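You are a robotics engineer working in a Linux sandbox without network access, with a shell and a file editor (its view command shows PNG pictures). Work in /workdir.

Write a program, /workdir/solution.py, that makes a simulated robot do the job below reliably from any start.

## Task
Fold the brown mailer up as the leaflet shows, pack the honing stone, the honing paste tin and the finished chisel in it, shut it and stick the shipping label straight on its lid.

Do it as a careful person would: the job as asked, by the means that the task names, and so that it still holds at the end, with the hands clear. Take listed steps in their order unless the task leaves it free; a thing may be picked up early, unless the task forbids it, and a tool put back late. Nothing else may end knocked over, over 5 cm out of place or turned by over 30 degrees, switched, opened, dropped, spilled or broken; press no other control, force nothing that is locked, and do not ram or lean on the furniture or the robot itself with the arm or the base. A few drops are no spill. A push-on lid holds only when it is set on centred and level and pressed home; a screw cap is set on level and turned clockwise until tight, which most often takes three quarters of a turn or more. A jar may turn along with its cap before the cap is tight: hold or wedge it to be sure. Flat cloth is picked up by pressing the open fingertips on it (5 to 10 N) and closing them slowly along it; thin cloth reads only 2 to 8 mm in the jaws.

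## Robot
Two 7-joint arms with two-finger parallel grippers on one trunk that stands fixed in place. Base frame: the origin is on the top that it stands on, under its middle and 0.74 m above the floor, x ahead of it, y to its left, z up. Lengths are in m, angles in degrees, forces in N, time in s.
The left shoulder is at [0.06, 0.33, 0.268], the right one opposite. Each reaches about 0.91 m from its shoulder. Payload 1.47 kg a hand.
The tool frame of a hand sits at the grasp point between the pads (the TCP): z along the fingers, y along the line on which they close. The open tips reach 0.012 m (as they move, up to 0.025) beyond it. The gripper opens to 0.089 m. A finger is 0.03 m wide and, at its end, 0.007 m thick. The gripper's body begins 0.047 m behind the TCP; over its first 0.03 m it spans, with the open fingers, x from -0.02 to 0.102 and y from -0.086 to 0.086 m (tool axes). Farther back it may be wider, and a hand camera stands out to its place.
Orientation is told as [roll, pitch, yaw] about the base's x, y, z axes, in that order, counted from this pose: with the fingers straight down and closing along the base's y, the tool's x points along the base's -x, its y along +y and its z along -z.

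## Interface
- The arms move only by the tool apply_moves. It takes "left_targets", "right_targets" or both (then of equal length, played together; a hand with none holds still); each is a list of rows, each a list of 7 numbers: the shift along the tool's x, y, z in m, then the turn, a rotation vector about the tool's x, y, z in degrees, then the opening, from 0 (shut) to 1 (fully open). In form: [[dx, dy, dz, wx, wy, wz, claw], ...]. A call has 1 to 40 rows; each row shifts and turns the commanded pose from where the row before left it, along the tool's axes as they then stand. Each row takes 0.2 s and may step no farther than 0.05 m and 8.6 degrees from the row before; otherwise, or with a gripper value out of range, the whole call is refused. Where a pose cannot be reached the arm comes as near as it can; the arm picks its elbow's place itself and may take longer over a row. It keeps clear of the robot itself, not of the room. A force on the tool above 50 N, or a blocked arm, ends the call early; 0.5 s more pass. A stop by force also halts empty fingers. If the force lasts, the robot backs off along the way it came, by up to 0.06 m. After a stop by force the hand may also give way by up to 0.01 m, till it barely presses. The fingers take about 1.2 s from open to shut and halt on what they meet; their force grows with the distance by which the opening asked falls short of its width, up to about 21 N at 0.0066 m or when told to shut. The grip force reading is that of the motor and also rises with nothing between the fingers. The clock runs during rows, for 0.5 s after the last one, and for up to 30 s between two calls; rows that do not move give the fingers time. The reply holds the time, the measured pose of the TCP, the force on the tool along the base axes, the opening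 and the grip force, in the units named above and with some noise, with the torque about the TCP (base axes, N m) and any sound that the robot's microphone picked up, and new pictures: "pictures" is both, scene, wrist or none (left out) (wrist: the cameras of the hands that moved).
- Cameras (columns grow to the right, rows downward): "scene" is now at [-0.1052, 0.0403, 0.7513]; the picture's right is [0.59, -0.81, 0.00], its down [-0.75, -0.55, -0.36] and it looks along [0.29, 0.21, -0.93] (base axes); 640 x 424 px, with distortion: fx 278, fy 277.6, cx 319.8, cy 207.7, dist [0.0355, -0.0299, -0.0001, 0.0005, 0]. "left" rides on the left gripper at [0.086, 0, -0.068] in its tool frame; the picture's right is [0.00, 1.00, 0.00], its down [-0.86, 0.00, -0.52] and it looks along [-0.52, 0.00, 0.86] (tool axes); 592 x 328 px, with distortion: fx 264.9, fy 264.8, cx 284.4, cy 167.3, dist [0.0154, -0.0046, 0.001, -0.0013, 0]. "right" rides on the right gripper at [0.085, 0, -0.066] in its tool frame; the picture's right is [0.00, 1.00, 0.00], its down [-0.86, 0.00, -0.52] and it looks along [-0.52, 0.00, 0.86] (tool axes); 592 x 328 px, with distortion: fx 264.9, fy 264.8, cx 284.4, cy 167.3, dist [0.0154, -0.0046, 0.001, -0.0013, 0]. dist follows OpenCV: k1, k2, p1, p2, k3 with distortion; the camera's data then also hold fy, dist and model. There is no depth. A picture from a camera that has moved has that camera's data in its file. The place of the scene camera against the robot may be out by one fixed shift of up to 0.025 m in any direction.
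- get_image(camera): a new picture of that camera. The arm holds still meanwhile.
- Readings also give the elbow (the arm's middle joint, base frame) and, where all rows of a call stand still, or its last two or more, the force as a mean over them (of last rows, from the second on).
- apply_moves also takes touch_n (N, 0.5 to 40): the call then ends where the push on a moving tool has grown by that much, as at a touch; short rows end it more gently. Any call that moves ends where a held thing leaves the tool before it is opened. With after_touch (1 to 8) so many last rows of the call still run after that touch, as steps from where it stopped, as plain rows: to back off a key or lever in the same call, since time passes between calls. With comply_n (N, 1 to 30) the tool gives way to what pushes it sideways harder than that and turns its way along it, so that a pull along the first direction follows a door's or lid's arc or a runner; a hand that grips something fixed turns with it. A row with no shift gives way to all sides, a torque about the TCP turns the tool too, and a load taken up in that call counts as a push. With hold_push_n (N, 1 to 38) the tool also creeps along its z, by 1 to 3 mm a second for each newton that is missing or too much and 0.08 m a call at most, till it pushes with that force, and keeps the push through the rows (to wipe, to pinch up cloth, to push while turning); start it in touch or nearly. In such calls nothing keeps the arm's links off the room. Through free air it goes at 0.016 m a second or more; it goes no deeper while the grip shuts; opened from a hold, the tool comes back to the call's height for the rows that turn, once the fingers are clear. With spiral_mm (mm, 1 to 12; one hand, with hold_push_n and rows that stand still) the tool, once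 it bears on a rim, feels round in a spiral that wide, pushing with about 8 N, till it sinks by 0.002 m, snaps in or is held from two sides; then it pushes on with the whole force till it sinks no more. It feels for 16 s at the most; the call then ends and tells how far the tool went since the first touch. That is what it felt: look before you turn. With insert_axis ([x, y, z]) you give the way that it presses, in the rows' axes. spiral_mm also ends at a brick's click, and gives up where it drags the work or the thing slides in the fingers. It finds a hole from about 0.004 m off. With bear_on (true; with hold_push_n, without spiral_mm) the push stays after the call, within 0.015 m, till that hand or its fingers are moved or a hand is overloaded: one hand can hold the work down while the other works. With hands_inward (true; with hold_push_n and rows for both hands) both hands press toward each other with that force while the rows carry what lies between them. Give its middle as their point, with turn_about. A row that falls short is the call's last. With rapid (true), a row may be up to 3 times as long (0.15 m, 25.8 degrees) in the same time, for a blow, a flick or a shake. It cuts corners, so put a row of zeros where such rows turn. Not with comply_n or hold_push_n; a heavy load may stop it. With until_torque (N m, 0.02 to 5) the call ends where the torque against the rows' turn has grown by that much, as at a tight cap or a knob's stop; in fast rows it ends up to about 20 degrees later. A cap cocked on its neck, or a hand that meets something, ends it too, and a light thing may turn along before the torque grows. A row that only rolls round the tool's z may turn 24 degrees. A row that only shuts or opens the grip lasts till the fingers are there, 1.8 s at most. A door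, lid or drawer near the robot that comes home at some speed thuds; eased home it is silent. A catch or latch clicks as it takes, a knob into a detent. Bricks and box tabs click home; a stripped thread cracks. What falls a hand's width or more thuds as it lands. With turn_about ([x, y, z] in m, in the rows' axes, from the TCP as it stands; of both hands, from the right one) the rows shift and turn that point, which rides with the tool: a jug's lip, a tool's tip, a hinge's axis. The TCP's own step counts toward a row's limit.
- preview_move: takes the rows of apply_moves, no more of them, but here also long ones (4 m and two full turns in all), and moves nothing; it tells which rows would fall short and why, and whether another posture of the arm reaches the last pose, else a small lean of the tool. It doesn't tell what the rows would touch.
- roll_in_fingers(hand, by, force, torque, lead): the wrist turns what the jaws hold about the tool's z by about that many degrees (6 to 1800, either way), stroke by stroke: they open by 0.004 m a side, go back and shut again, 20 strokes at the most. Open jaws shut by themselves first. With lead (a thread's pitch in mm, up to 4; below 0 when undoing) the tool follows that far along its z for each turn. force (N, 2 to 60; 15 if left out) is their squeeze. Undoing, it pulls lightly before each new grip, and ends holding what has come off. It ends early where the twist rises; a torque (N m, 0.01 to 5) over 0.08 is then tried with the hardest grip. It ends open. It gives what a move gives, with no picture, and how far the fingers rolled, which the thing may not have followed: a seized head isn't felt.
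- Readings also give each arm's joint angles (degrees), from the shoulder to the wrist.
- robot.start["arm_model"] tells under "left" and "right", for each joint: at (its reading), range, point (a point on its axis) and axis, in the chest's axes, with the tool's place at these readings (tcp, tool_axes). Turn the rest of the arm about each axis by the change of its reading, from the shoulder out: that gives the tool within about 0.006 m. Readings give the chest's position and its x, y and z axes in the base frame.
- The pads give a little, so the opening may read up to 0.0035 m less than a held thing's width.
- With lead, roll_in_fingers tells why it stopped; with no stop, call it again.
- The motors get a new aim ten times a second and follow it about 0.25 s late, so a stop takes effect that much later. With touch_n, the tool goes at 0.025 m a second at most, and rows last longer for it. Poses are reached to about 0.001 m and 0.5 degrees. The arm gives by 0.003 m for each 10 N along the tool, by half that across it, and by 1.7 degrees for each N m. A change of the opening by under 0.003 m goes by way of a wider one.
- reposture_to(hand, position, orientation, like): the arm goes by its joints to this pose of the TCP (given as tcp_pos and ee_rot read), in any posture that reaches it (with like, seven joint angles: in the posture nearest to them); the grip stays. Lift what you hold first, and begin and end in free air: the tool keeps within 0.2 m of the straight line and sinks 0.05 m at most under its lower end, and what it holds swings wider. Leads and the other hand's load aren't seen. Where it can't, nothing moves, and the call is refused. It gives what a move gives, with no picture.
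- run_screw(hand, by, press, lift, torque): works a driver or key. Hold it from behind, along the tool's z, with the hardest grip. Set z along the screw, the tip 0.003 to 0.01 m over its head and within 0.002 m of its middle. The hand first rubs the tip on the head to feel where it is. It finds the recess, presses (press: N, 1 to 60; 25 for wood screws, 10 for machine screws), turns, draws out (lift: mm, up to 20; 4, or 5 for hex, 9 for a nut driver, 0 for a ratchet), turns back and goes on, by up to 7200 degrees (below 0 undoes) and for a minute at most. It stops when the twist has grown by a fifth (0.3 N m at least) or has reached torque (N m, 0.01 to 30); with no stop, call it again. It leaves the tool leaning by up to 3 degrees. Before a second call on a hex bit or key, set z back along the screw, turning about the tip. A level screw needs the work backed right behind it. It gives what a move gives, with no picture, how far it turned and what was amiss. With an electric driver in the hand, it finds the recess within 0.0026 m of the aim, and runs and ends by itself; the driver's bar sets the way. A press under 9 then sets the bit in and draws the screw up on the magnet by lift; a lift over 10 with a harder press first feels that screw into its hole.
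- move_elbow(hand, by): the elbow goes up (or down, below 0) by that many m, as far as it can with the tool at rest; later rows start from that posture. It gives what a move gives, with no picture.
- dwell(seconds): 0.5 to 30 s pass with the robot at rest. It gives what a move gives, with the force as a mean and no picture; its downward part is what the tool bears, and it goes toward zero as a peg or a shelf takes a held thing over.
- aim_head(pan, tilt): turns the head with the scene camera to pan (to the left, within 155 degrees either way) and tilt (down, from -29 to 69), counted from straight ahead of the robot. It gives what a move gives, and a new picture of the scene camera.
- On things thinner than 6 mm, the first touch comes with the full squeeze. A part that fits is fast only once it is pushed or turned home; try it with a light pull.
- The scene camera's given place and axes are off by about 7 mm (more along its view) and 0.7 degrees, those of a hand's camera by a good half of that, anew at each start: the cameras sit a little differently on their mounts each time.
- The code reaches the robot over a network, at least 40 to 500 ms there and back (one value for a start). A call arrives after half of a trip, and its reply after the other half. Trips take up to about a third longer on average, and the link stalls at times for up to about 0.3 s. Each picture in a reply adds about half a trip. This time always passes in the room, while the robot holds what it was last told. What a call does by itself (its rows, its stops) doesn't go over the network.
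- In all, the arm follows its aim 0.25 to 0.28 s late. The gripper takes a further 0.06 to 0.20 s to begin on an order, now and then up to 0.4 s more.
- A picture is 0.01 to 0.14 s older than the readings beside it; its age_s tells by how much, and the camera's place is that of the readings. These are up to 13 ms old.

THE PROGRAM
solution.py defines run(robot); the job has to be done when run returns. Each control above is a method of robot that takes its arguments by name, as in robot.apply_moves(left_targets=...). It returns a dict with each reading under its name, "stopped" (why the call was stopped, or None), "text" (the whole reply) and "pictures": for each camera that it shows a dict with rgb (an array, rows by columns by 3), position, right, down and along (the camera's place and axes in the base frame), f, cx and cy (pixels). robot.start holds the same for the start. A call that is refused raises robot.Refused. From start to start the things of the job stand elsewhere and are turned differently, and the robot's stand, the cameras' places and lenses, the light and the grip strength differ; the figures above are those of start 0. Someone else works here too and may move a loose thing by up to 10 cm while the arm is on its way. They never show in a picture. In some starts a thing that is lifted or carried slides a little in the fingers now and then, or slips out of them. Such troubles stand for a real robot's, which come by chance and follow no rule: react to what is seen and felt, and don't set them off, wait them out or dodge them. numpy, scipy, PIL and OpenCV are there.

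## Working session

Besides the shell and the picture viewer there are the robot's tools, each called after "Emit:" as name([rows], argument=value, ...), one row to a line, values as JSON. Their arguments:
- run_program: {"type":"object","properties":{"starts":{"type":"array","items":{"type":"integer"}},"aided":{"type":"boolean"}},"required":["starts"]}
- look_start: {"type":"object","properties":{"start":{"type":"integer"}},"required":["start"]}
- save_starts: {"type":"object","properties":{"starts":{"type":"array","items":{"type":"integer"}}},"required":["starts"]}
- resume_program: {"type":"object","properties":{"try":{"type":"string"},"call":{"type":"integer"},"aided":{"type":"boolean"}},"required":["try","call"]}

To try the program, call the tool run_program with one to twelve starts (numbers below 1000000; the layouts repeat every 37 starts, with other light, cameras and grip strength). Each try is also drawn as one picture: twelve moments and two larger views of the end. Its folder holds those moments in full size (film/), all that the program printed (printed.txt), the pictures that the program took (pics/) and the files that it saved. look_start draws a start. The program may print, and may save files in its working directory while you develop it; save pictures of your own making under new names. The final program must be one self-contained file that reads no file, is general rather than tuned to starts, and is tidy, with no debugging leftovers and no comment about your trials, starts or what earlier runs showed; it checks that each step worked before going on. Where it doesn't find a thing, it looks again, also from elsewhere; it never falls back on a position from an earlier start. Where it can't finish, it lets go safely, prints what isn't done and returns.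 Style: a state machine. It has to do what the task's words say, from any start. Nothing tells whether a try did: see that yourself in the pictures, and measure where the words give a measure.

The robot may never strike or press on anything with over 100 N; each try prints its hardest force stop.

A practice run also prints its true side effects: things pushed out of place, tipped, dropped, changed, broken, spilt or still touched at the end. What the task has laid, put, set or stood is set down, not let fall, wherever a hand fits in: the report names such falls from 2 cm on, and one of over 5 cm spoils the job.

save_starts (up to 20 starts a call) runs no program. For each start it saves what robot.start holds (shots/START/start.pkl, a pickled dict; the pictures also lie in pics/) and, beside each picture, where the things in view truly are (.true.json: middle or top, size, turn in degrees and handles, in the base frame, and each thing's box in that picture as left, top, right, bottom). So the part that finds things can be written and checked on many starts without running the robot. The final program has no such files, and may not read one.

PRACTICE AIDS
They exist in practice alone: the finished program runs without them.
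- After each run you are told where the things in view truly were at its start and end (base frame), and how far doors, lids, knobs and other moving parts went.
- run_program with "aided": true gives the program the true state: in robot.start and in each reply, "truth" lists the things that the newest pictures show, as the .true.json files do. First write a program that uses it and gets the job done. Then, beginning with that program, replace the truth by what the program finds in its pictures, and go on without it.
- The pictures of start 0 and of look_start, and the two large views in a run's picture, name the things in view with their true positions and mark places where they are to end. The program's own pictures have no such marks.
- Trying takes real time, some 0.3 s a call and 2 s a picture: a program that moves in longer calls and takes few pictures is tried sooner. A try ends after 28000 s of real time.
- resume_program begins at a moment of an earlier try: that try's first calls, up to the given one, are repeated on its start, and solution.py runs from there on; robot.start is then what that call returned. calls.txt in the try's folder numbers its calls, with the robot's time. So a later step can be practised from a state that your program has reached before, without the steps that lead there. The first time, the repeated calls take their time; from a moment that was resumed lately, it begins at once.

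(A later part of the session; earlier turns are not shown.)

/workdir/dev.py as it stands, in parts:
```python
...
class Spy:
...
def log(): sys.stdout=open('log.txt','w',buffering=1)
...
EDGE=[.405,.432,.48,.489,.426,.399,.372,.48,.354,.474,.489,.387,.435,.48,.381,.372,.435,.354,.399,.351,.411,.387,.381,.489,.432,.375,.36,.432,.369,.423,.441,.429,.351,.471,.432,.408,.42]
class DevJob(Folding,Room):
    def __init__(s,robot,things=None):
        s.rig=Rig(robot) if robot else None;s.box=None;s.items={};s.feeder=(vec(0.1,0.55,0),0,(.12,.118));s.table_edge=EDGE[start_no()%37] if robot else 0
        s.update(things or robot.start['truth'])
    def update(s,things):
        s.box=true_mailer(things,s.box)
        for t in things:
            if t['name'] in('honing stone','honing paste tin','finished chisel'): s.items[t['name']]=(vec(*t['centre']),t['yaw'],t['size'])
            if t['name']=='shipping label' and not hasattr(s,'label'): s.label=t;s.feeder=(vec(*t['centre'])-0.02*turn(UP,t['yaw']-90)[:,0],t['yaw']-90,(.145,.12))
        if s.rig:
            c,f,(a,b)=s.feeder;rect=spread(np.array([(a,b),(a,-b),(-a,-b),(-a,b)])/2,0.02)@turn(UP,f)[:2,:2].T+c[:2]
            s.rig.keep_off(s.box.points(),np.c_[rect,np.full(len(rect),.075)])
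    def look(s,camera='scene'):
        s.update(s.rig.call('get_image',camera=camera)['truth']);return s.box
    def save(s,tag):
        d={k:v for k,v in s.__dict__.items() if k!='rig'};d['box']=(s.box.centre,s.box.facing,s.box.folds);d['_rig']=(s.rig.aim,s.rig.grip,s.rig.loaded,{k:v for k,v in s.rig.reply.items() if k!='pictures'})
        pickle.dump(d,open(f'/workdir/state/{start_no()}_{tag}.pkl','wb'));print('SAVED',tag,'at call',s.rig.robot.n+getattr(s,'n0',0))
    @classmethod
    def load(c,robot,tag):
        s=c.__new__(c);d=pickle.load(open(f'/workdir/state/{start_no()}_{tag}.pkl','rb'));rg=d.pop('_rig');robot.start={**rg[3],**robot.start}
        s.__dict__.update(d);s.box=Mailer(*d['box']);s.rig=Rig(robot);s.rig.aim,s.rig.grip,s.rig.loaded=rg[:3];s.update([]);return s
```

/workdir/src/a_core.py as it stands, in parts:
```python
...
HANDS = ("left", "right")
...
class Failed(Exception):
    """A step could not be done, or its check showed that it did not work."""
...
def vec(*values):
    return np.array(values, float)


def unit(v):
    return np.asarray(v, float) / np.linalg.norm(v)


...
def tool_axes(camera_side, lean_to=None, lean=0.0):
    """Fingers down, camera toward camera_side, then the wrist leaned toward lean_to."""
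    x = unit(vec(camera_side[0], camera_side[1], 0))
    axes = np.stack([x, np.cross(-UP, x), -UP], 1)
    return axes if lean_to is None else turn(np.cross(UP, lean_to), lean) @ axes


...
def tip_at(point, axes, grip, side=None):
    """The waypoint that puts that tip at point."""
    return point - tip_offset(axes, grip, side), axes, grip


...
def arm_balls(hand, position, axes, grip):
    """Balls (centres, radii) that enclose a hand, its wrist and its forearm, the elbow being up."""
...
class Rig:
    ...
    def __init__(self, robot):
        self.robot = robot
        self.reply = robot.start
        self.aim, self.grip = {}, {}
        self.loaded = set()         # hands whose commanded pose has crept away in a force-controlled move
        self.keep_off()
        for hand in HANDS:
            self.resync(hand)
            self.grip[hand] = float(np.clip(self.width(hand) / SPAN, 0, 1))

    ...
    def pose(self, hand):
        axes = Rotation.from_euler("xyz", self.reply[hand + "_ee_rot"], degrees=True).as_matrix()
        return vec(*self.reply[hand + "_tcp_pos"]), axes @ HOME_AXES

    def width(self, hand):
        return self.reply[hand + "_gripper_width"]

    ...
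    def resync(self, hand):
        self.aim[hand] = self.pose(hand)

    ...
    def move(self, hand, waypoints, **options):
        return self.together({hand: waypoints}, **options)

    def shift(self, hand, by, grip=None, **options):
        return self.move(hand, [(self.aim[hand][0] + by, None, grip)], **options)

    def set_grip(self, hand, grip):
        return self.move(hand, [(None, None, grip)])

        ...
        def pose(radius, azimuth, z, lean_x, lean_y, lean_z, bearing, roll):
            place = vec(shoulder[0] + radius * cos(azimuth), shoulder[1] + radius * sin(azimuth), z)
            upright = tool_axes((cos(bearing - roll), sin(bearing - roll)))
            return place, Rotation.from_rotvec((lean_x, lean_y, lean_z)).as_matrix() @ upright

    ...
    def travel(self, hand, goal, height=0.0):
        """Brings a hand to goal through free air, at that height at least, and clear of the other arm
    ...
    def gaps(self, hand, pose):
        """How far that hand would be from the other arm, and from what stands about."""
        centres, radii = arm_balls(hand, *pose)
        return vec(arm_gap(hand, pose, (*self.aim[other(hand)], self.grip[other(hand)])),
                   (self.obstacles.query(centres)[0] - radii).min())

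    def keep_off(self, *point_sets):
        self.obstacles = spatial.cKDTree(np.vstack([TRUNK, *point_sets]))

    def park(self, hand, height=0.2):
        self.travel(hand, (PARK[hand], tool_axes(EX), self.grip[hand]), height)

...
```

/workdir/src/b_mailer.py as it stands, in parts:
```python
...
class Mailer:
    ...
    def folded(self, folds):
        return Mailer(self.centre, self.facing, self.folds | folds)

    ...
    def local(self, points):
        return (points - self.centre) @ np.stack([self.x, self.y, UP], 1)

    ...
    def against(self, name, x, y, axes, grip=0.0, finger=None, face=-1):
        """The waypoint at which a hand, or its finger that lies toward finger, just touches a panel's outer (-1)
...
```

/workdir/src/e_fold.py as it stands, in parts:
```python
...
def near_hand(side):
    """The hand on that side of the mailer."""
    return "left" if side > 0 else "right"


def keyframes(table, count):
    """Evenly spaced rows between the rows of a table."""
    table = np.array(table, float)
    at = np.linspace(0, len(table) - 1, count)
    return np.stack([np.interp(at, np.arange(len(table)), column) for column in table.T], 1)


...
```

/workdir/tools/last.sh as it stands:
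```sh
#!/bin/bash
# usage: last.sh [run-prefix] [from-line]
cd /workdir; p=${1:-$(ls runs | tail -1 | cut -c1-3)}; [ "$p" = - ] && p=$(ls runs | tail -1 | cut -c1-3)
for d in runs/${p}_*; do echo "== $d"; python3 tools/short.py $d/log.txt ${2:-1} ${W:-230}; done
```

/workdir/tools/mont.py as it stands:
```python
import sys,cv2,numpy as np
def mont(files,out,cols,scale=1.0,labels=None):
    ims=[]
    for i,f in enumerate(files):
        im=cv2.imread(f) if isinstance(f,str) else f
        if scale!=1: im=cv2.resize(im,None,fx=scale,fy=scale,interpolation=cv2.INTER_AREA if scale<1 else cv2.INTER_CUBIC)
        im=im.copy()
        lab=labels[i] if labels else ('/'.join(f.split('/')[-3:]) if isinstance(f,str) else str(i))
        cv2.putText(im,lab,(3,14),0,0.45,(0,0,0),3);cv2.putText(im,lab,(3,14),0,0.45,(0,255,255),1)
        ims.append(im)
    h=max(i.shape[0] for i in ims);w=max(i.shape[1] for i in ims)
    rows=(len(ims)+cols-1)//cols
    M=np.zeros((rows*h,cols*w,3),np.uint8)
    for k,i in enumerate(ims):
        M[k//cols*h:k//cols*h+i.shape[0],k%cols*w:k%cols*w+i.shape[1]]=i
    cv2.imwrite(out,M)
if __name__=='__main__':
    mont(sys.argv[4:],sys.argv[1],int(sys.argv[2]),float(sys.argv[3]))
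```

```bash
cd /workdir; tools/last.sh | grep -v "pic $"
```

```text
== runs/046_start33
#1 265s set_grip<seat_side:286 l[374.2 203.9 37.7] w26.5 r[368 -6.4 38.7] F-0.5,0.1,5.0 w8.9 {-inner=107 -outer=90 +inner=104 +outer=90 +front ear=90 -front ear=90 -wall top=73 -back ear=90 +back ear=90 front=88} box(359 99 2 -1 0
#2 266s seat_side:287 l[374.4 206.7 102.5] w0.0 
#3 268s press<seat_side:288 l[374.5 206.3 90.9] {+inner=98} heard: click,click | row 5 (left hand): touch
#4 269s push<press:309 l[375.6 205.6 90] F-9,1.3,22 {+inner=95} 
#5 270s push<press:313 l[375.4 205.8 90] F-0.9,-0.1,22 
#6 0s look<seat_side:289 pic {+wall top=84}
#7 272s set_grip:232 r[368.1 -6.7 38.8] w26.2 {-inner=105} 
#8 273s lift_off:26 r[368.2 -6.3 119.1] 
#9 277s travel<fold_wing:302 r[262.2 -46.8 214.4] w48.4 {back=85} 
#10 278s fold_wing:303 r[271.9 -36.8 162.1] {-wall top=75} 
#11 280s set_grip<fold_wing:304 r[271.9 -36.4 162.3] w2.8 
#12 284s fold_wing:307 r[321.7 25 164.5] F2.6,0.5,0.0 {-lid wing=125 lid=4} 
#14 287s fold_wing:309 r[325.9 -12.3 164.1] F-1.3,1.1,-1.2 {-lid wing=68} 
#15 288s set_grip<fold_wing:310 r[326 -12.3 164.2] w26.4 {-lid wing=65 lid=-3} 
#16 289s lift_off<fold_wing:311 r[337.1 -18.9 231.9] 
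#18 291s travel<hold_down:21 r[368 -11.4 112.4] w0.3 {-inner=104} 
#19 293s press<hold_down:22 r[368.8 -10.5 90.8] {-wall top=80 -inner=99} heard: click,click | row 6 (right hand): touch
#20 294s push<press:309 r[368.9 -9.3 89.8] F-6,-6,23 {-wall top=84 -inner=96 -front ear=91} 
#21 295s push<press:313 r[368.8 -9.7 89.8] F-1.1,-0.7,21 
#23 297s lift_off:26 l[368.8 215.8 127] 
#24 300s travel<fold_wing:302 l[286.8 249.3 214.2] F0.2,1.3,0.0 w48.3 r[368.8 -10.3 89.9] F-0.3,1.0,22 
#25 301s fold_wing:303 l[290.5 238.4 161.6] 
#26 303s set_grip<fold_wing:304 l[290 238.4 161.4] F-1.2,-1.5,-0.7 w2.8 {lid=2} 
#27 307s fold_wing:307 l[328.3 173.2 161.7] F1.1,-2.5,-2.7 {+lid wing=125 -front ear=90 lid=4} 
#29 310s fold_wing:309 l[332.8 211.5 162.5] F1.3,-0.7,-0.4 {+lid wing=68} 
#30 311s set_grip<fold_wing:310 l[332.8 211.6 162.4] w26.7 {+lid wing=64 lid=-2} 
#31 312s lift_off<fold_wing:311 l[345.8 216 230.8] 
#33 315s travel<fold_tuck:323 l[273.6 130 283.2] w52.6 
#34 316s fold_tuck:324 l[276.8 131 232.2] 
#35 318s set_grip<fold_tuck:325 l[276.8 130.8 232.2] w2.9 {tuck flap=3} 
#36 322s fold_tuck:328 l[230.7 131.9 166.6] F-2.1,0.8,6 r[368.9 -10 89.9] F0.1,-0.4,22 {tuck flap=102 lid=-49} 
#38 324s fold_tuck:330 l[269.3 130.8 216.4] F-0.9,1.2,2.2 {tuck flap=54 lid=-18} 
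#39 325s set_grip<fold_tuck:331 l[269.6 131 216.5] w26.8 {tuck flap=52} 
#40 326s lift_off<fold_tuck:332 l[294.4 130 258.4] 
#42 327s lift_off:26 r[367 -23.4 127.7] 
SAVED tuck at call 200
126.3167552947998
```

```bash
cd /workdir
cat > src/g_pack.py <<'E'


# ---------------------------------------------------------------- packing and shutting

STONE, TIN, CHISEL = "honing stone", "honing paste tin", "finished chisel"
SIZES = {STONE: (0.1, 0.028, 0.017), TIN: (0.051, 0.051, 0.018), CHISEL: (0.17, 0.024, 0.02)}
BERTHS = {STONE: (0.004, -0.044), TIN: (-0.031, 0.032), CHISEL: (0.008, -0.025)}     # where the fingers let go
HANDLE = 0.025                      # from the chisel's middle to where its handle is held
TIP_HEIGHT = 0.007                  # of the fingertips over the foot of what they hold


class Packing:
    """Puts the three things into the tray and shuts the lid."""

    def pick(self, hand, name):
        rig, box = self.rig, self.box
        centre, facing, _ = self.items[name]
        along = vec(cos(facing), sin(facing), 0)
        spot = centre * vec(1, 1, 0) - (HANDLE * along if name == CHISEL else 0)
        outward = unit((spot - SHOULDER[hand]) * vec(1, 1, 0))
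        way = 1 if along @ outward > 0 else -1
        if name == TIN:
            axes, laid = tool_axes(outward, outward, 10), tool_axes(box.x, box.x, 10)
        else:
            axes, laid = tool_axes(way * along), tool_axes((way if name == CHISEL else -1) * box.y)
        snug = SIZES[name][1] / SPAN
        place = tip_at(spot + (TIP_HEIGHT + 0.002 * (name == TIN)) * UP, axes, snug)[0]
        rig.travel(hand, (place + 0.06 * UP, axes, snug + 0.28), 0.1)
        self.look(hand)
        rig.move(hand, [(place,)], step=0.02)
        rig.set_grip(hand, 0)
        if abs(rig.width(hand) - SIZES[name][1]) > 0.007:
            raise Failed("the " + name + " was not caught")
        return laid

    def lay_in(self, hand, name, axes):
        rig, box = self.rig, self.box
        held = rig.width(hand) / SPAN
        place = tip_at(box.at(*BERTHS[name], CARD + TIP_HEIGHT), axes, held)[0]
        rig.shift(hand, 0.05 * UP)
        rig.travel(hand, (tip_at(box.at(0.04, BERTHS[name][1], 0.095), axes, held)[0], axes, 0), 0.12)
        self.look(hand)
        rig.move(hand, [(place + 0.08 * UP,), (place + 0.018 * UP,)], step=0.03)
        rig.move(hand, [(place - 0.004 * UP,)], step=0.004, touch_n=3)
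        rig.set_grip(hand, held + 0.1)
        rig.shift(hand, 0.04 * UP, step=0.02)
        rig.move(hand, [tip_at(box.at(0.035, BERTHS[name][1], 0.09), axes, held + 0.1)])
        self.look(hand)

    def push_stone_back(self, hand):
        rig, box = self.rig, self.box
        axes = tool_axes(box.x)
        rig.move(hand, [tip_at(box.at(0.039, -0.038, z), axes, 0.3) for z in (0.09, 0.03)])
        rig.move(hand, [tip_at(box.at(x, -0.038, 0.01), axes, 0.3) for x in (0.039, -0.014)], step=0.012)
        rig.move(hand, [tip_at(box.at(x, -0.038, z), axes, 0.3) for x, z in ((-0.005, 0.012), (0.035, 0.09))])
        self.look(hand)

    def shut(self, side):
        """One fingertip leads the tuck down behind the front wall; the other comes to bear on the lid and takes it home."""
        rig, hand, box = self.rig, near_hand(side), self.box
        y, back = 0.02 * side, box.folds["back"]
        start = 180 - back - box.folds["lid"]
        way = [box.folded({"lid": 180 - back - slope, "tuck": tuck}).against(
                   "tuck", TUCK - 0.035, y, tool_axes(side * box.y, box.x, lean), 0.47, box.x)
               for slope, tuck, lean in keyframes([(start + 8, box.folds["tuck"] - 4, 0), (88, 64, 0), (62, 80, 5),
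                                                   (43, 98, 18), (31, 108, 30), (20, 102, 28)], 26)]
        rig.travel(hand, way[0])
        for k in (0, 5, 10, 15):
            rig.move(hand, way[k + 1:k + 6], step=0.02)
            self.look()
        rig.move(hand, way[21:], step=0.01, touch_n=15)
        self.look()

        def on_lid(slope, lean, grip):
            return box.folded({"lid": 180 - back - slope}).against("lid", TUCK + 0.03, y, tool_axes(side * box.y, box.x, lean), grip, -box.x)
        rig.move(hand, [on_lid(*at) for at in keyframes([(20, 28, 0.47), (18, 14, 0.65), (10, 6, 0.65)], 7)], step=0.01)
        self.look()
        rig.move(hand, [on_lid(-4, 4, 0.65)], step=0.004, touch_n=14)
        self.look()
        rig.shift(hand, 0.06 * UP, step=0.02)
        self.look()
E
sed -i 's/class DevJob(Folding,Room)/class DevJob(Folding,Room,Packing)/' dev.py
cat > solution.py <<'E'
import sys; sys.path.insert(0,'/workdir')
from dev import *
def run(robot):
    log();j=DevJob.load(Spy(robot),'tuck');j.n0=200;t0=time.time()
    try:
        j.rig.park('left')
        for n in (STONE,TIN,CHISEL):
            j.look()
            j.lay_in('right',n,j.pick('right',n))
            if n==TIN: j.push_stone_back('right')
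            print({k:((j.box.local(v[0])*1e3).round(),v[1]) for k,v in j.items.items()})
        j.save('packed')
        j.shut(-1);j.save('shut')
    except Failed as e: print('FAILED',e)
    print(time.time()-t0)
E
```

```text
(no output)
```

Emit:
resume_program(try="046_start33", call=200, aided=true)

```text
start 33: the program ran to its end; ended at 337 s after 6 calls; force stops 0; side effects: pk stone is still touched; picture: runs/047_start33/film.png
truly, at the start (base frame, m): brown mailer middle [0.321, 0.116, 0.002], turned 90.0 degrees; honing stone middle [0.418, -0.334, 0.009], turned -102.0 degrees; brown mailer inside top [0.317, 0.116, 0.003], turned 90.0 degrees; honing paste tin middle [0.411, -0.218, 0.009], turned -25.0 degrees; finished chisel middle [0.256, -0.209, 0.01], turned -154.0 degrees; shipping label middle [0.162, 0.565, 0.075], turned 71.0 degrees; brown mailer right front ear middle [0.412, 0.248, 0.002], turned to -0.0 degrees (shut 90.0, open 0.0); brown mailer right outer wall middle [0.321, 0.256, 0.002], turned to 0.0 degrees (shut 90.0, open 0.0); brown mailer right wall top middle [0.321, 0.29, 0.002], turned to 0.0 degrees (shut 90.0, open 0.0); brown mailer left inner wall middle [0.32, -0.094, 0.002], turned to 0.0 degrees (shut 90.0, open 0.0); brown mailer right inner wall middle [0.321, 0.325, 0.002], turned to 0.0 degrees (shut 90.0, open 0.0); brown mailer front wall middle [0.413, 0.115, 0.002], turned to 0.0 degrees (shut 90.0, open 0.0); brown mailer left wall top middle [0.32, -0.059, 0.002], turned to 0.0 degrees (shut 90.0, open 0.0); brown mailer left front ear middle [0.412, -0.017, 0.002], turned to -0.0 degrees (shut 90.0, open 0.0); brown mailer right back ear middle [0.229, 0.248, 0.002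], turned to 0.0 degrees (shut 90.0, open 0.0); brown mailer left outer wall middle [0.32, -0.024, 0.002], turned to 0.0 degrees (shut 90.0, open 0.0)
truly, at the end (base frame, m): brown mailer middle [0.359, 0.099, 0.002], turned 89.0 degrees; honing stone middle [0.41, -0.332, 0.008], turned -102.0 degrees; brown mailer inside top [0.355, 0.099, 0.003], turned 89.0 degrees; honing paste tin middle [0.411, -0.218, 0.009], turned -25.0 degrees; finished chisel middle [0.256, -0.209, 0.01], turned -154.0 degrees; shipping label middle [0.162, 0.565, 0.075], turned 71.0 degrees; brown mailer right lid wing middle [0.289, 0.208, 0.128], turned to 63.5 degrees (shut 90.0, open 0.0); label feeder middle [0.131, 0.576, 0.038], turned 71.0 degrees; brown mailer right wall top middle [0.362, 0.204, 0.065], turned to 84.9 degrees (shut 90.0, open 0.0); brown mailer left outer wall middle [0.357, -0.01, 0.033], turned to 89.6 degrees (shut 90.0, open 0.0); brown mailer left wall top middle [0.357, -0.006, 0.065], turned to 84.0 degrees (shut 90.0, open 0.0); brown mailer left inner wall middle [0.357, -0.003, 0.034], turned to 95.3 degrees (shut 90.0, open 0.0); brown mailer right outer wall middle [0.362, 0.207, 0.033], turned to 89.5 degrees (shut 90.0, open 0.0); maple dowel middle [0.237, -0.622, 0.033], turned 90.0 degrees; brown mailer right inner wall middle [0.362, 0.2, 0.034], turned to 94.4 degrees (shut 90.0, open 0.0); brown mailer right front ear middle [0.397, 0.203, 0.033], turned to 89.5 degrees (shut 90.0, open 0.0)
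truly, parts that move: brown mailer right front ear turns from 90 (shut) to 0 (open) degrees: -0 at the start, -0 to 90 on the way, 89.5 at the end; brown mailer right outer wall turns from 90 (shut) to 0 (open) degrees: 0 at the start, 0 to 90.4 on the way, 89.5 at the end; brown mailer right wall top turns from 90 (shut) to 0 (open) degrees: 0 at the start, 0 to 84.9 on the way, 84.9 at the end; brown mailer left inner wall turns from 90 (shut) to 0 (open) degrees: 0 at the start, 0 to 107.2 on the way, 95.3 at the end; brown mailer right inner wall turns from 90 (shut) to 0 (open) degrees: 0 at the start, 0 to 108.8 on the way, 94.4 at the end; brown mailer front wall turns from 90 (shut) to 0 (open) degrees: 0 at the start, 0 to 88.3 on the way, 88.2 at the end; brown mailer left wall top turns from 90 (shut) to 0 (open) degrees: 0 at the start, 0 to 84 on the way, 84 at the end; brown mailer left front ear turns from 90 (shut) to 0 (open) degrees: -0 at the start, -0 to 91 on the way, 89.5 at the end
```

```bash
cd /workdir; tools/last.sh | grep -v "pic $"
```

```text
== runs/047_start33
#1 331s travel<park:297 l[359.7 480.3 238.9] w26.9 {-wall top=84 -lid wing=65 -outer=90 -inner=95 -front ear=90 lid=-18 front=88 back=84 tuck flap=52 +wall top=85 +inner=94} box(359 99 2 -1 0) 
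#3 334s travel<pick:28 r[416.8 -333.7 91.9] w52.3 {+lid wing=64 +outer=90 +front ear=90} 
#5 336s pick:30 r[415.8 -332.7 37.2] F-7,-2.0,15 w54.8 
#6 337s set_grip<pick:31 r[419.8 -332.1 41.3] F-3.0,0.1,23 w0.0 
FAILED the honing stone was not caught
8.755056381225586
```

```bash
cd /workdir; ls runs/047_start33/pics/ runs/047_start33/film; python3 tools/mont.py v/a.png 2 1.3 runs/047_start33/pics/*right.png $(ls runs/047_start33/film/*.png | tail -1); cat runs/047_start33/log.txt | cut -c1-250
```

```text
runs/047_start33/film:
00_263s.png
01_277s.png
02_277s.png
03_293s.png
04_310s.png
05_310s.png
06_326s.png
07_326s.png
08_327s.png
09_331s.png
10_331s.png
11_337s.png

runs/047_start33/pics/:
241_scene.json
241_scene.png
243_scene.json
243_scene.png
245_right.json
245_right.png
#1 331s travel:284<park:297  l[359.7 480.3 238.9] F=[-0.3, 1.2, -0.5] w=26.9 {'-wall top': 84.0, '-lid wing': 64.6, '-outer': 89.6, '-inner': 95.3, '-front ear': 89.5, 'lid': -17.5, 'front': 88.2, 'back': 84.1, 'tuck flap': 51.8, '+wall top': 84.9, '
#2 0s look:70 get_image {'-wall top': 84.0, '-lid wing': 64.6, '-outer': 89.6, '-inner': 95.3, '-front ear': 89.5, 'lid': -17.5, 'front': 88.2, 'back': 84.1, 'tuck flap': 51.8, '+wall top': 84.9}[([0.359, 0.099, 0.002], 89.0, 0)] taken
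#3 334s travel:284<pick:28  r[ 416.8 -333.7   91.9] F=[-0.3, -0.2, -0.2] w=52.3 {'+lid wing': 63.5, '+wall top': 84.9, '-front ear': 89.5, '-wall top': 84.0, '-outer': 89.6, '-inner': 95.3, '+outer': 89.5, '+inner': 94.4, '+front ear': 89.5}[([0.359,
#4 0s look:70<pick:29 get_image {'+lid wing': 63.5, '+wall top': 84.9, '-wall top': 84.0, '-outer': 89.6, '-inner': 95.3, '+outer': 89.5, '+inner': 94.4, '+front ear': 89.5, '-lid wing': 64.6}[([0.359, 0.099, 0.002], 89.0, 0)] taken
#5 336s pick:30  r[ 415.8 -332.7   37.2] F=[-6.6, -2.0, 15.4] w=54.8 {'+lid wing': 63.5, '+wall top': 84.9, '-outer': 89.6, '-wall top': 84.0, '-inner': 95.3, '+outer': 89.5, '+inner': 94.4, '+front ear': 89.5, '-lid wing': 64.6}[([0.359, 0.099, 0.00
#6 337s set_grip:232<pick:31  r[ 419.8 -332.1   41.3] F=[-3.0, 0.1, 23.3] w=0.0 {'+lid wing': 63.5, '+wall top': 84.9, '-outer': 89.6, '-wall top': 84.0, '-inner': 95.3, '+outer': 89.5, '+inner': 94.4, '+front ear': 89.5, '-lid wing': 64.6}[([0.359, 
FAILED the honing stone was not caught
8.755056381225586
```

View /workdir/v/a.png

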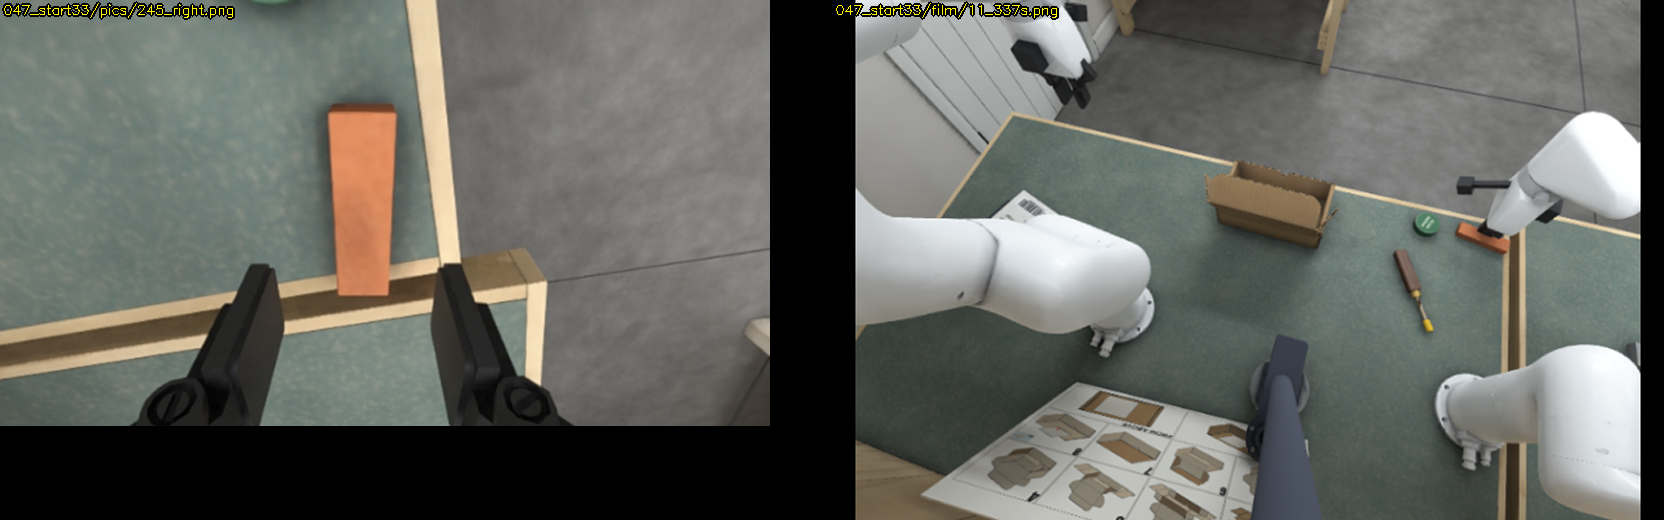

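```bash
cd /workdir
python3 - <<'E'
s=open('src/g_pack.py').read()
s=s.replace('''        rig.move(hand, [(place,)], step=0.02)
        rig.set_grip(hand, 0)
        if abs(rig.width(hand) - SIZES[name][1]) > 0.007:
            raise Failed("the " + name + " was not caught")
        return laid
''','''        rig.move(hand, [(place + 0.022 * UP,)])
        self.look(hand)
        if not rig.move(hand, [(place,)], step=0.005, touch_n=4):
            rig.set_grip(hand, 0)
            if abs(rig.width(hand) - SIZES[name][1]) < 0.007:
                return laid
            rig.set_grip(hand, snug + 0.28)
        rig.move(hand, [(place + 0.06 * UP,)])
        self.look(hand)
        print('again',self.items[name])
        return self.pick(hand, name)
''')
open('src/g_pack.py','w').write(s)
E
```

```text
(no output)
```

Emit:
resume_program(try="046_start33", call=200, aided=true)

```text
start 33: the program ran to its end; ended at 415 s after 68 calls; force stops 0; side effects: pk box lid is still touched; pk box flap is still touched; picture: runs/048_start33/film.png
truly, at the start (base frame, m): brown mailer middle [0.321, 0.116, 0.002], turned 90.0 degrees; honing stone middle [0.418, -0.334, 0.009], turned -102.0 degrees; brown mailer inside top [0.317, 0.116, 0.003], turned 90.0 degrees; honing paste tin middle [0.411, -0.218, 0.009], turned -25.0 degrees; finished chisel middle [0.256, -0.209, 0.01], turned -154.0 degrees; shipping label middle [0.162, 0.565, 0.075], turned 71.0 degrees; brown mailer right front ear middle [0.412, 0.248, 0.002], turned to -0.0 degrees (shut 90.0, open 0.0); brown mailer right outer wall middle [0.321, 0.256, 0.002], turned to 0.0 degrees (shut 90.0, open 0.0); brown mailer right wall top middle [0.321, 0.29, 0.002], turned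 to 0.0 degrees (shut 90.0, open 0.0); brown mailer left inner wall middle [0.32, -0.094, 0.002], turned to 0.0 degrees (shut 90.0, open 0.0); brown mailer right inner wall middle [0.321, 0.325, 0.002], turned to 0.0 degrees (shut 90.0, open 0.0); brown mailer front wall middle [0.413, 0.115, 0.002], turned to 0.0 degrees (shut 90.0, open 0.0); brown mailer left wall top middle [0.32, -0.059, 0.002], turned to 0.0 degrees (shut 90.0, open 0.0); brown mailer left front ear middle [0.412, -0.017, 0.002], turned to -0.0 degrees (shut 90.0, open 0.0); brown mailer right back ear middle [0.229, 0.248, 0.002], turned to 0.0 degrees (shut 90.0, open 0.0); brown mailer left outer wall middle [0.32, -0.024, 0.002], turned to 0.0 degrees (shut 90.0, open 0.0)
truly, at the end (base frame, m): brown mailer middle [0.444, 0.255, 0.002], turned 87.0 degrees; honing stone middle [0.396, 0.209, 0.012], turned 87.0 degrees; honing paste tin middle [0.411, 0.287, 0.012], turned -44.0 degrees; finished chisel middle [0.389, 0.096, 0.045], turned 78.0 degrees; shipping label middle [0.162, 0.565, 0.075], turned 71.0 degrees; brown mailer tuck flap middle [0.445, 0.255, 0.156], turned to 107.2 degrees (shut 90.0, open 0.0); brown mailer lid middle [0.4, 0.257, 0.12], turned to 27.9 degrees (shut 90.0, open 0.0); brown mailer left lid wing middle [0.411, 0.144, 0.114], turned to 46.3 degrees (shut 90.0, open 0.0); brown mailer left wall top middle [0.439, 0.15, 0.064], turned to 93.0 degrees (shut 90.0, open 0.0); brown mailer right lid wing middle [0.425, 0.365, 0.113], turned to 60.6 degrees (shut 90.0, open 0.0); brown mailer back wall middle [0.38, 0.258, 0.033], turned to 85.0 degrees (shut 90.0, open 0.0); brown mailer front wall middle [0.506, 0.252, 0.033], turned to 88.2 degrees (shut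 90.0, open 0.0); brown mailer left inner wall middle [0.439, 0.154, 0.033], turned to 86.6 degrees (shut 90.0, open 0.0); brown mailer right wall top middle [0.449, 0.36, 0.064], turned to 93.7 degrees (shut 90.0, open 0.0); brown mailer left outer wall middle [0.439, 0.147, 0.033], turned to 89.5 degrees (shut 90.0, open 0.0); brown mailer left back ear middle [0.402, 0.152, 0.034], turned to 89.5 degrees (shut 90.0, open 0.0)
truly, parts that move: brown mailer right front ear turns from 90 (shut) to 0 (open) degrees: -0 at the start, -0 to 89.5 on the way, 89.5 at the end; brown mailer right outer wall turns from 90 (shut) to 0 (open) degrees: 0 at the start, 0 to 89.6 on the way, 89.6 at the end; brown mailer right wall top turns from 90 (shut) to 0 (open) degrees: 0 at the start, 0 to 93.7 on the way, 93.7 at the end; brown mailer left inner wall turns from 90 (shut) to 0 (open) degrees: 0 at the start, 0 to 95.4 on the way, 86.6 at the end; brown mailer right inner wall turns from 90 (shut) to 0 (open) degrees: 0 at the start, 0 to 94.4 on the way, 94.4 at the end; brown mailer front wall turns from 90 (shut) to 0 (open) degrees: 0 at the start, 0 to 88.2 on the way, 88.2 at the end; brown mailer left wall top turns from 90 (shut) to 0 (open) degrees: 0 at the start, 0 to 93 on the way, 93 at the end; brown mailer left front ear turns from 90 (shut) to 0 (open) degrees: -0 at the start, -0 to 89.5 on the way, 89.5 at the end
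```

```bash
cd /workdir; tools/last.sh | grep -v "pic $"; ls runs/048_start33/pics/*.png | tr '\n' ' ' | sed 's/runs.048_start33.pics.//g'
```

```text
== runs/048_start33
#1 331s travel<park:297 l[359.7 479.6 238.8] w26.9 {-wall top=84 -lid wing=65 -outer=90 -inner=95 -front ear=90 -back ear=90 lid=-18 front=88 back=84 tuck flap=52 +wall top=85} box(359 99 2 -1 0) 
#3 334s travel<pick:28 r[417.2 -333.5 91.7] w52.4 {+lid wing=64 +outer=90 +back ear=90 +inner=94} 
#5 335s pick:30 r[416.7 -332.3 53.9] 
#7 337s pick:32 r[416.9 -333.7 33] 
#8 339s set_grip<pick:33 r[417 -333.7 33.1] w0.0 
#9 340s set_grip<pick:36 r[417 -333.7 33.1] w52.5 
#10 341s pick:37 r[416.6 -332.6 92.9] 
again (array([ 0.33 ,-0.321, 0.009]),-99.0,[0.1,0.028,0.017])
#12 343s travel<pick:28 r[328.6 -319.7 93.4] 
#14 344s pick:30<pick:40 r[329.7 -319 55.7] 
#16 346s pick:32<pick:40 r[328.3 -321 32.9] 
#17 347s set_grip<pick:33 r[328.8 -320.9 33.1] w27.9 
#18 348s lay_in:46 r[329.2 -320.5 84] F0.2,-0.6,-1.6 
#19 354s travel<lay_in:47 r[396.4 56.1 121.6] F0.2,-0.3,-1.4 
#21 356s lay_in:49 r[360 55.6 54.8] 
#22 358s lay_in:50 r[360.4 55.1 36] row 6 (right hand): touch
#23 359s set_grip<lay_in:51 r[360.5 55 35.9] F1.6,-0.7,0.0 w36.8 
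#24 360s lay_in:52 r[358.8 54.9 75.7] 
#25 361s lay_in:53 r[391.8 54.9 114.4] 
{honing stone: (array([ 2.,-44., 12.]),89.0),honing paste tin: (array([ 59.,-316., 9.]),-25.0),finished chisel: (array([ -96.,-310., 10.]),-154.0)}
#28 365s travel<pick:28 r[413.4 -216.7 92.1] F0.2,1.3,0.0 w76.3 
#30 366s pick:30 r[413.3 -216.5 53.6] 
#32 368s pick:32 r[414.1 -216.7 31] 
#33 370s set_grip<pick:33 r[414.4 -216.5 31.4] w50.6 
#34 371s lay_in:46 r[413.6 -216.7 80.5] 
#35 374s travel<lay_in:47 r[404.1 131.9 116.3] 
#36 0s look<lay_in:48 pic {+front ear=90}
#37 376s lay_in:49 r[334 130.5 50.4] 
#38 378s lay_in:50 r[333.1 131.9 34.4] row 6 (right hand): touch
#39 379s set_grip<lay_in:51 r[333.2 131.8 34.4] w59.5 
#40 380s lay_in:52 r[333.4 132.2 72.9] 
#41 381s lay_in:53 r[397.9 130.2 110.6] 
#43 382s push_stone_back:59 r[398.1 58.6 55.3] w26.8 
#44 384s push_stone_back:60 r[344.5 61.9 34.5] 
#45 386s push_stone_back:61 r[394 60 113.8] 
{honing stone: (array([-43.,-44., 12.]),89.0),honing paste tin: (array([-31., 32., 12.]),-44.0),finished chisel: (array([ -96.,-310., 10.]),-154.0)}
#48 389s travel<pick:28 r[278.7 -198.2 90.7] w48.9 
#50 390s pick:30 r[278.6 -197.9 52.9] 
#52 392s pick:32 r[279.9 -198.4 31.3] F0.5,0.2,1.5 
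#53 394s set_grip<pick:33 r[279.5 -198.1 31.1] w23.8 
#54 395s lay_in:46 r[278.7 -197.6 80.5] F0.4,-0.2,-1.4 
#55 399s travel<lay_in:47 r[401.1 74.5 119.8] box(428 259 2 -2 0) 
#57 400s lay_in:49 r[368.3 75.4 55.4] F-1.3,0.9,7 {-lid wing=60 lid=-20} box(427 257 2 -3 0) 
#58 402s lay_in:50 r[368.5 74.5 55.6] F-0.6,1.5,1.6 row 2 (right hand): touch
#59 402s set_grip<lay_in:51 r[367.9 73.4 55.6] w32.0 
#60 404s lay_in:52 r[367.5 73.6 95.3] 
#61 404s lay_in:53 r[393.2 72.9 113.6] 
{honing stone: (array([-46.,-48., 12.]),87.0),honing paste tin: (array([-34., 30., 12.]),-44.0),finished chisel: (array([ -50.,-163., 45.]),89.0)}
SAVED packed at call 262
#63 408s travel<shut:73 r[271 244.8 222.1] w42.2 
#64 410s shut:75 r[374.6 240.9 223.3] {tuck flap=62 lid=10 -lid wing=58} 
#66 413s shut:75 r[428.8 238.9 185.4] F0.1,0.1,3.8 {tuck flap=94 lid=26 -lid wing=47 +lid wing=62 -wall top=90 +wall top=91 -inner=89} box(437 257 2 -3 0) 
#68 415s shut:75 r[438.1 237.6 175.3] F-2.5,1.4,6 {tuck flap=107 lid=28 -wall top=93 -inner=87 +wall top=94} box(444 255 2 -3 0) right hand out of reach,approached as far as the arm can: row 2 (row 2: the arm is stretched; short b
FAILED a move ended early: out of reach
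82.00616097450256
242_scene.png 244_scene.png 246_right.png 248_right.png 253_right.png 255_right.png 257_right.png 263_right.png 269_right.png 270_scene.png 272_right.png 274_right.png 279_right.png 286_right.png 290_right.png 291_scene.png 293_right.png 295_right.png 300_right.png 306_right.png 310_scene.png 312_scene.png 
```

```bash
cd /workdir; python3 - <<'E'
s=open('src/a_core.py').read()
s=s.replace('''        self.keep_off()
        for hand''','''        self.load = {hand: np.zeros((0, 3)) for hand in HANDS}      # points of what a hand carries, in its tool frame
        self.keep_off()
        for hand''')
s=s.replace('''        centres, radii = arm_balls(hand, *pose)
        return vec(''','''        centres, radii = arm_balls(hand, *pose)
        centres = np.vstack([centres, pose[0] + self.load[hand] @ pose[1].T])
        radii = np.r_[radii, np.full(len(self.load[hand]), 0.015)]
        return vec(''')
open('src/a_core.py','w').write(s)
s=open('src/g_pack.py').read()
s=s.replace('''< 0.007:
                return laid''','''< 0.007:
                ends = centre + np.outer(np.linspace(-0.45, 0.45, 7) * SIZES[name][0], along)
                rig.load[hand] = (ends - place) @ axes
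                return laid''')
s=s.replace('''        rig.set_grip(hand, held + 0.1)
''','''        rig.set_grip(hand, held + 0.1)
        rig.load[hand] = np.zeros((0, 3))
''')
open('src/g_pack.py','w').write(s)
E
grep -n "" runs/048_start33/calls.txt | sed -n 244,250p; cat > solution.py <<'E'
import sys; sys.path.insert(0,'/workdir')
from dev import *
def run(robot):
    log();j=DevJob.load(Spy(robot),'tuck');j.n0=245;t0=time.time()
    for h in HANDS: j.rig.resync(h);j.rig.grip[h]=0.3
    try:
        for n in (CHISEL,):
            j.look()
            j.lay_in('right',n,j.pick('right',n))
            print({k:((j.box.local(v[0])*1e3).round(),v[1]) for k,v in j.items.items()})
        j.save('packed')
        j.shut(-1);j.save('shut')
    except Failed as e: print('FAILED',e)
    print(time.time()-t0)
E
```

```text
244:244 384.5 s apply_moves
245:245 385.7 s apply_moves
246:246 385.8 s get_image
247:247 386.0 s get_image
248:248 389.0 s apply_moves
249:249 389.1 s get_image
250:250 390.0 s apply_moves
```

Emit:
resume_program(try="048_start33", call=245, aided=true)

```text
start 33: the program ran to its end; ended at 425 s after 29 calls; force stops 1, the hardest at 55 N; side effects: pk box lid is still touched; pk box flap is still touched; picture: runs/049_start33/film.png
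truly, at the start (base frame, m): brown mailer middle [0.321, 0.116, 0.002], turned 90.0 degrees; honing stone middle [0.418, -0.334, 0.009], turned -102.0 degrees; brown mailer inside top [0.317, 0.116, 0.003], turned 90.0 degrees; honing paste tin middle [0.411, -0.218, 0.009], turned -25.0 degrees; finished chisel middle [0.256, -0.209, 0.01], turned -154.0 degrees; shipping label middle [0.162, 0.565, 0.075], turned 71.0 degrees; brown mailer right front ear middle [0.412, 0.248, 0.002], turned to -0.0 degrees (shut 90.0, open 0.0); brown mailer right outer wall middle [0.321, 0.256, 0.002], turned to 0.0 degrees (shut 90.0, open 0.0); brown mailer right wall top middle [0.321, 0.29, 0.002], turned to 0.0 degrees (shut 90.0, open 0.0); brown mailer left inner wall middle [0.32, -0.094, 0.002], turned to 0.0 degrees (shut 90.0, open 0.0); brown mailer right inner wall middle [0.321, 0.325, 0.002], turned to 0.0 degrees (shut 90.0, open 0.0); brown mailer front wall middle [0.413, 0.115, 0.002], turned to 0.0 degrees (shut 90.0, open 0.0); brown mailer left wall top middle [0.32, -0.059, 0.002], turned to 0.0 degrees (shut 90.0, open 0.0); brown mailer left front ear middle [0.412, -0.017, 0.002], turned to -0.0 degrees (shut 90.0, open 0.0); brown mailer right back ear middle [0.229, 0.248, 0.002], turned to 0.0 degrees (shut 90.0, open 0.0); brown mailer left outer wall middle [0.32, -0.024, 0.002], turned to 0.0 degrees (shut 90.0, open 0.0)
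truly, at the end (base frame, m): brown mailer middle [0.42, 0.103, 0.002], turned 89.0 degrees; honing stone middle [0.374, 0.059, 0.012], turned 89.0 degrees; brown mailer inside top [0.416, 0.103, 0.003], turned 89.0 degrees; honing paste tin middle [0.388, 0.136, 0.012], turned -44.0 degrees; finished chisel middle [0.429, 0.102, 0.013], turned 86.0 degrees; shipping label middle [0.162, 0.565, 0.075], turned 71.0 degrees; brown mailer lid middle [0.376, 0.103, 0.122], turned to 14.8 degrees (shut 90.0, open 0.0); brown mailer tuck flap middle [0.418, 0.103, 0.167], turned to 100.8 degrees (shut 90.0, open 0.0); brown mailer left lid wing middle [0.394, -0.006, 0.117], turned to 59.7 degrees (shut 90.0, open 0.0); brown mailer left wall top middle [0.418, -0.003, 0.064], turned to 94.9 degrees (shut 90.0, open 0.0); brown mailer back wall middle [0.359, 0.104, 0.033], turned to 91.2 degrees (shut 90.0, open 0.0); brown mailer front wall middle [0.482, 0.102, 0.033], turned to 88.2 degrees (shut 90.0, open 0.0); brown mailer left inner wall middle [0.418, 0.001, 0.033], turned to 85.4 degrees (shut 90.0, open 0.0); brown mailer left outer wall middle [0.418, -0.006, 0.033], turned to 89.6 degrees (shut 90.0, open 0.0); brown mailer left back ear middle [0.385, -0.002, 0.031], turned to 89.6 degrees (shut 90.0, open 0.0); brown mailer right lid wing middle [0.397, 0.212, 0.118], turned to 58.5 degrees (shut 90.0, open 0.0)
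truly, parts that move: brown mailer right front ear turns from 90 (shut) to 0 (open) degrees: -0 at the start, -0 to 89.5 on the way, 89.5 at the end; brown mailer right outer wall turns from 90 (shut) to 0 (open) degrees: 0 at the start, 0 to 89.5 on the way, 89.5 at the end; brown mailer right wall top turns from 90 (shut) to 0 (open) degrees: 0 at the start, 0 to 90.6 on the way, 90.6 at the end; brown mailer left inner wall turns from 90 (shut) to 0 (open) degrees: 0 at the start, 0 to 95.4 on the way, 85.4 at the end; brown mailer right inner wall turns from 90 (shut) to 0 (open) degrees: 0 at the start, 0 to 94.4 on the way, 94.4 at the end; brown mailer front wall turns from 90 (shut) to 0 (open) degrees: 0 at the start, 0 to 88.2 on the way, 88.2 at the end; brown mailer left wall top turns from 90 (shut) to 0 (open) degrees: 0 at the start, 0 to 95 on the way, 94.9 at the end; brown mailer left front ear turns from 90 (shut) to 0 (open) degrees: -0 at the start, -0 to 89.5 on the way, 89.5 at the end
```

```bash
cd /workdir; tools/last.sh | grep -v "pic $"; ls runs/049_start33/pics/*.png | tr '\n' ' ' | sed 's/runs.049_start33.pics.//g'
```

```text
== runs/049_start33
#1 0s look:70 pic {-wall top=84 front=88 -front ear=90 -inner=95 -outer=90 -back ear=90 -lid wing=65 lid=-18 back=84 +wall top=85 +inner=94} box(360 99 2 -1 0)
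#2 389s travel<pick:28 r[278.8 -197.8 90.7] w48.7 {+lid wing=64 tuck flap=52} 
#4 390s pick:30 r[278.6 -197.6 54.1] 
#6 392s pick:32 r[278.7 -198.1 31.8] 
#7 393s set_grip<pick:33 r[279.4 -198 31.6] w24.0 
#8 394s lay_in:48 r[278.3 -197.6 80.9] 
#9 400s travel<lay_in:49 r[399 73.4 120.2] 
#11 402s lay_in:51 r[367.2 73.2 52.3] 
#12 404s lay_in:52 r[367.7 73.7 34.6] {+front ear=90} row 6 (right hand): touch
#13 405s set_grip<lay_in:53 r[367.2 74.7 34.3] w33.3 {+outer=90} 
#14 406s lay_in:55 r[367.1 73.5 74.8] 
#15 407s lay_in:56 r[392.9 73.6 114.5] 
{honing stone: (array([-44.,-43., 12.]),89.0),honing paste tin: (array([-31., 32., 12.]),-44.0),finished chisel: (array([ 8.,-0.,13.]),89.0)}
SAVED packed at call 261
#17 410s travel<shut:76 r[207 83.3 226.9] w41.9 {+back ear=90} 
#18 412s shut:78 r[306.2 81.1 225.2] {tuck flap=61 lid=10} 
#20 414s shut:78 r[361 81.8 186.7] F0.6,2.8,3.4 w42.4 {tuck flap=93 lid=26 +lid wing=62 -wall top=91 -inner=89 +wall top=91} box(371 100 2 -2 0) 
#21 0s look<shut:79 pic {-lid wing=63}
#22 417s shut:78 r[385.7 79.6 150.6] F-2.8,0.7,6 w44.1 {tuck flap=133 lid=21 -lid wing=61 -wall top=94 back=89 +lid wing=60 -inner=85} box(396 100 2 -1 0) 
#23 0s look<shut:79 pic {tuck flap=135 lid=20}
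#24 418s shut:78 r[390.1 77.6 140.1] F-0.4,1.4,-1.8 w42.7 {lid=17 back=91} box(405 99 2 -1 0) row 3 (right hand): the held thing left the tool
#25 420s shut:78 r[396.4 79.9 129.7] F-2.2,-2.9,8 w43.7 {tuck flap=136 lid=23} box(407 101 2 -1 0) 
#27 421s shut:80 r[398.8 81.7 129.6] F-1.2,-0.1,2.2 box(409 102 2 -1 0) row 4 (right hand): touch
#29 425s shut:85 r[406.6 81.7 129.7] F-1.0,-0.5,4.9 w60.1 {lid=15 tuck flap=101 -lid wing=60 +lid wing=58} box(420 103 2 -1 0) row 9 (right hand): the force on the tool passed its limit at 55 N
FAILED a move ended early: row 9 (right hand): the force on the tool passed its limit at 55 N
43.77652931213379
292_scene.png 294_right.png 296_right.png 301_right.png 308_right.png 311_scene.png 313_scene.png 315_scene.png 318_scene.png 320_scene.png 
```

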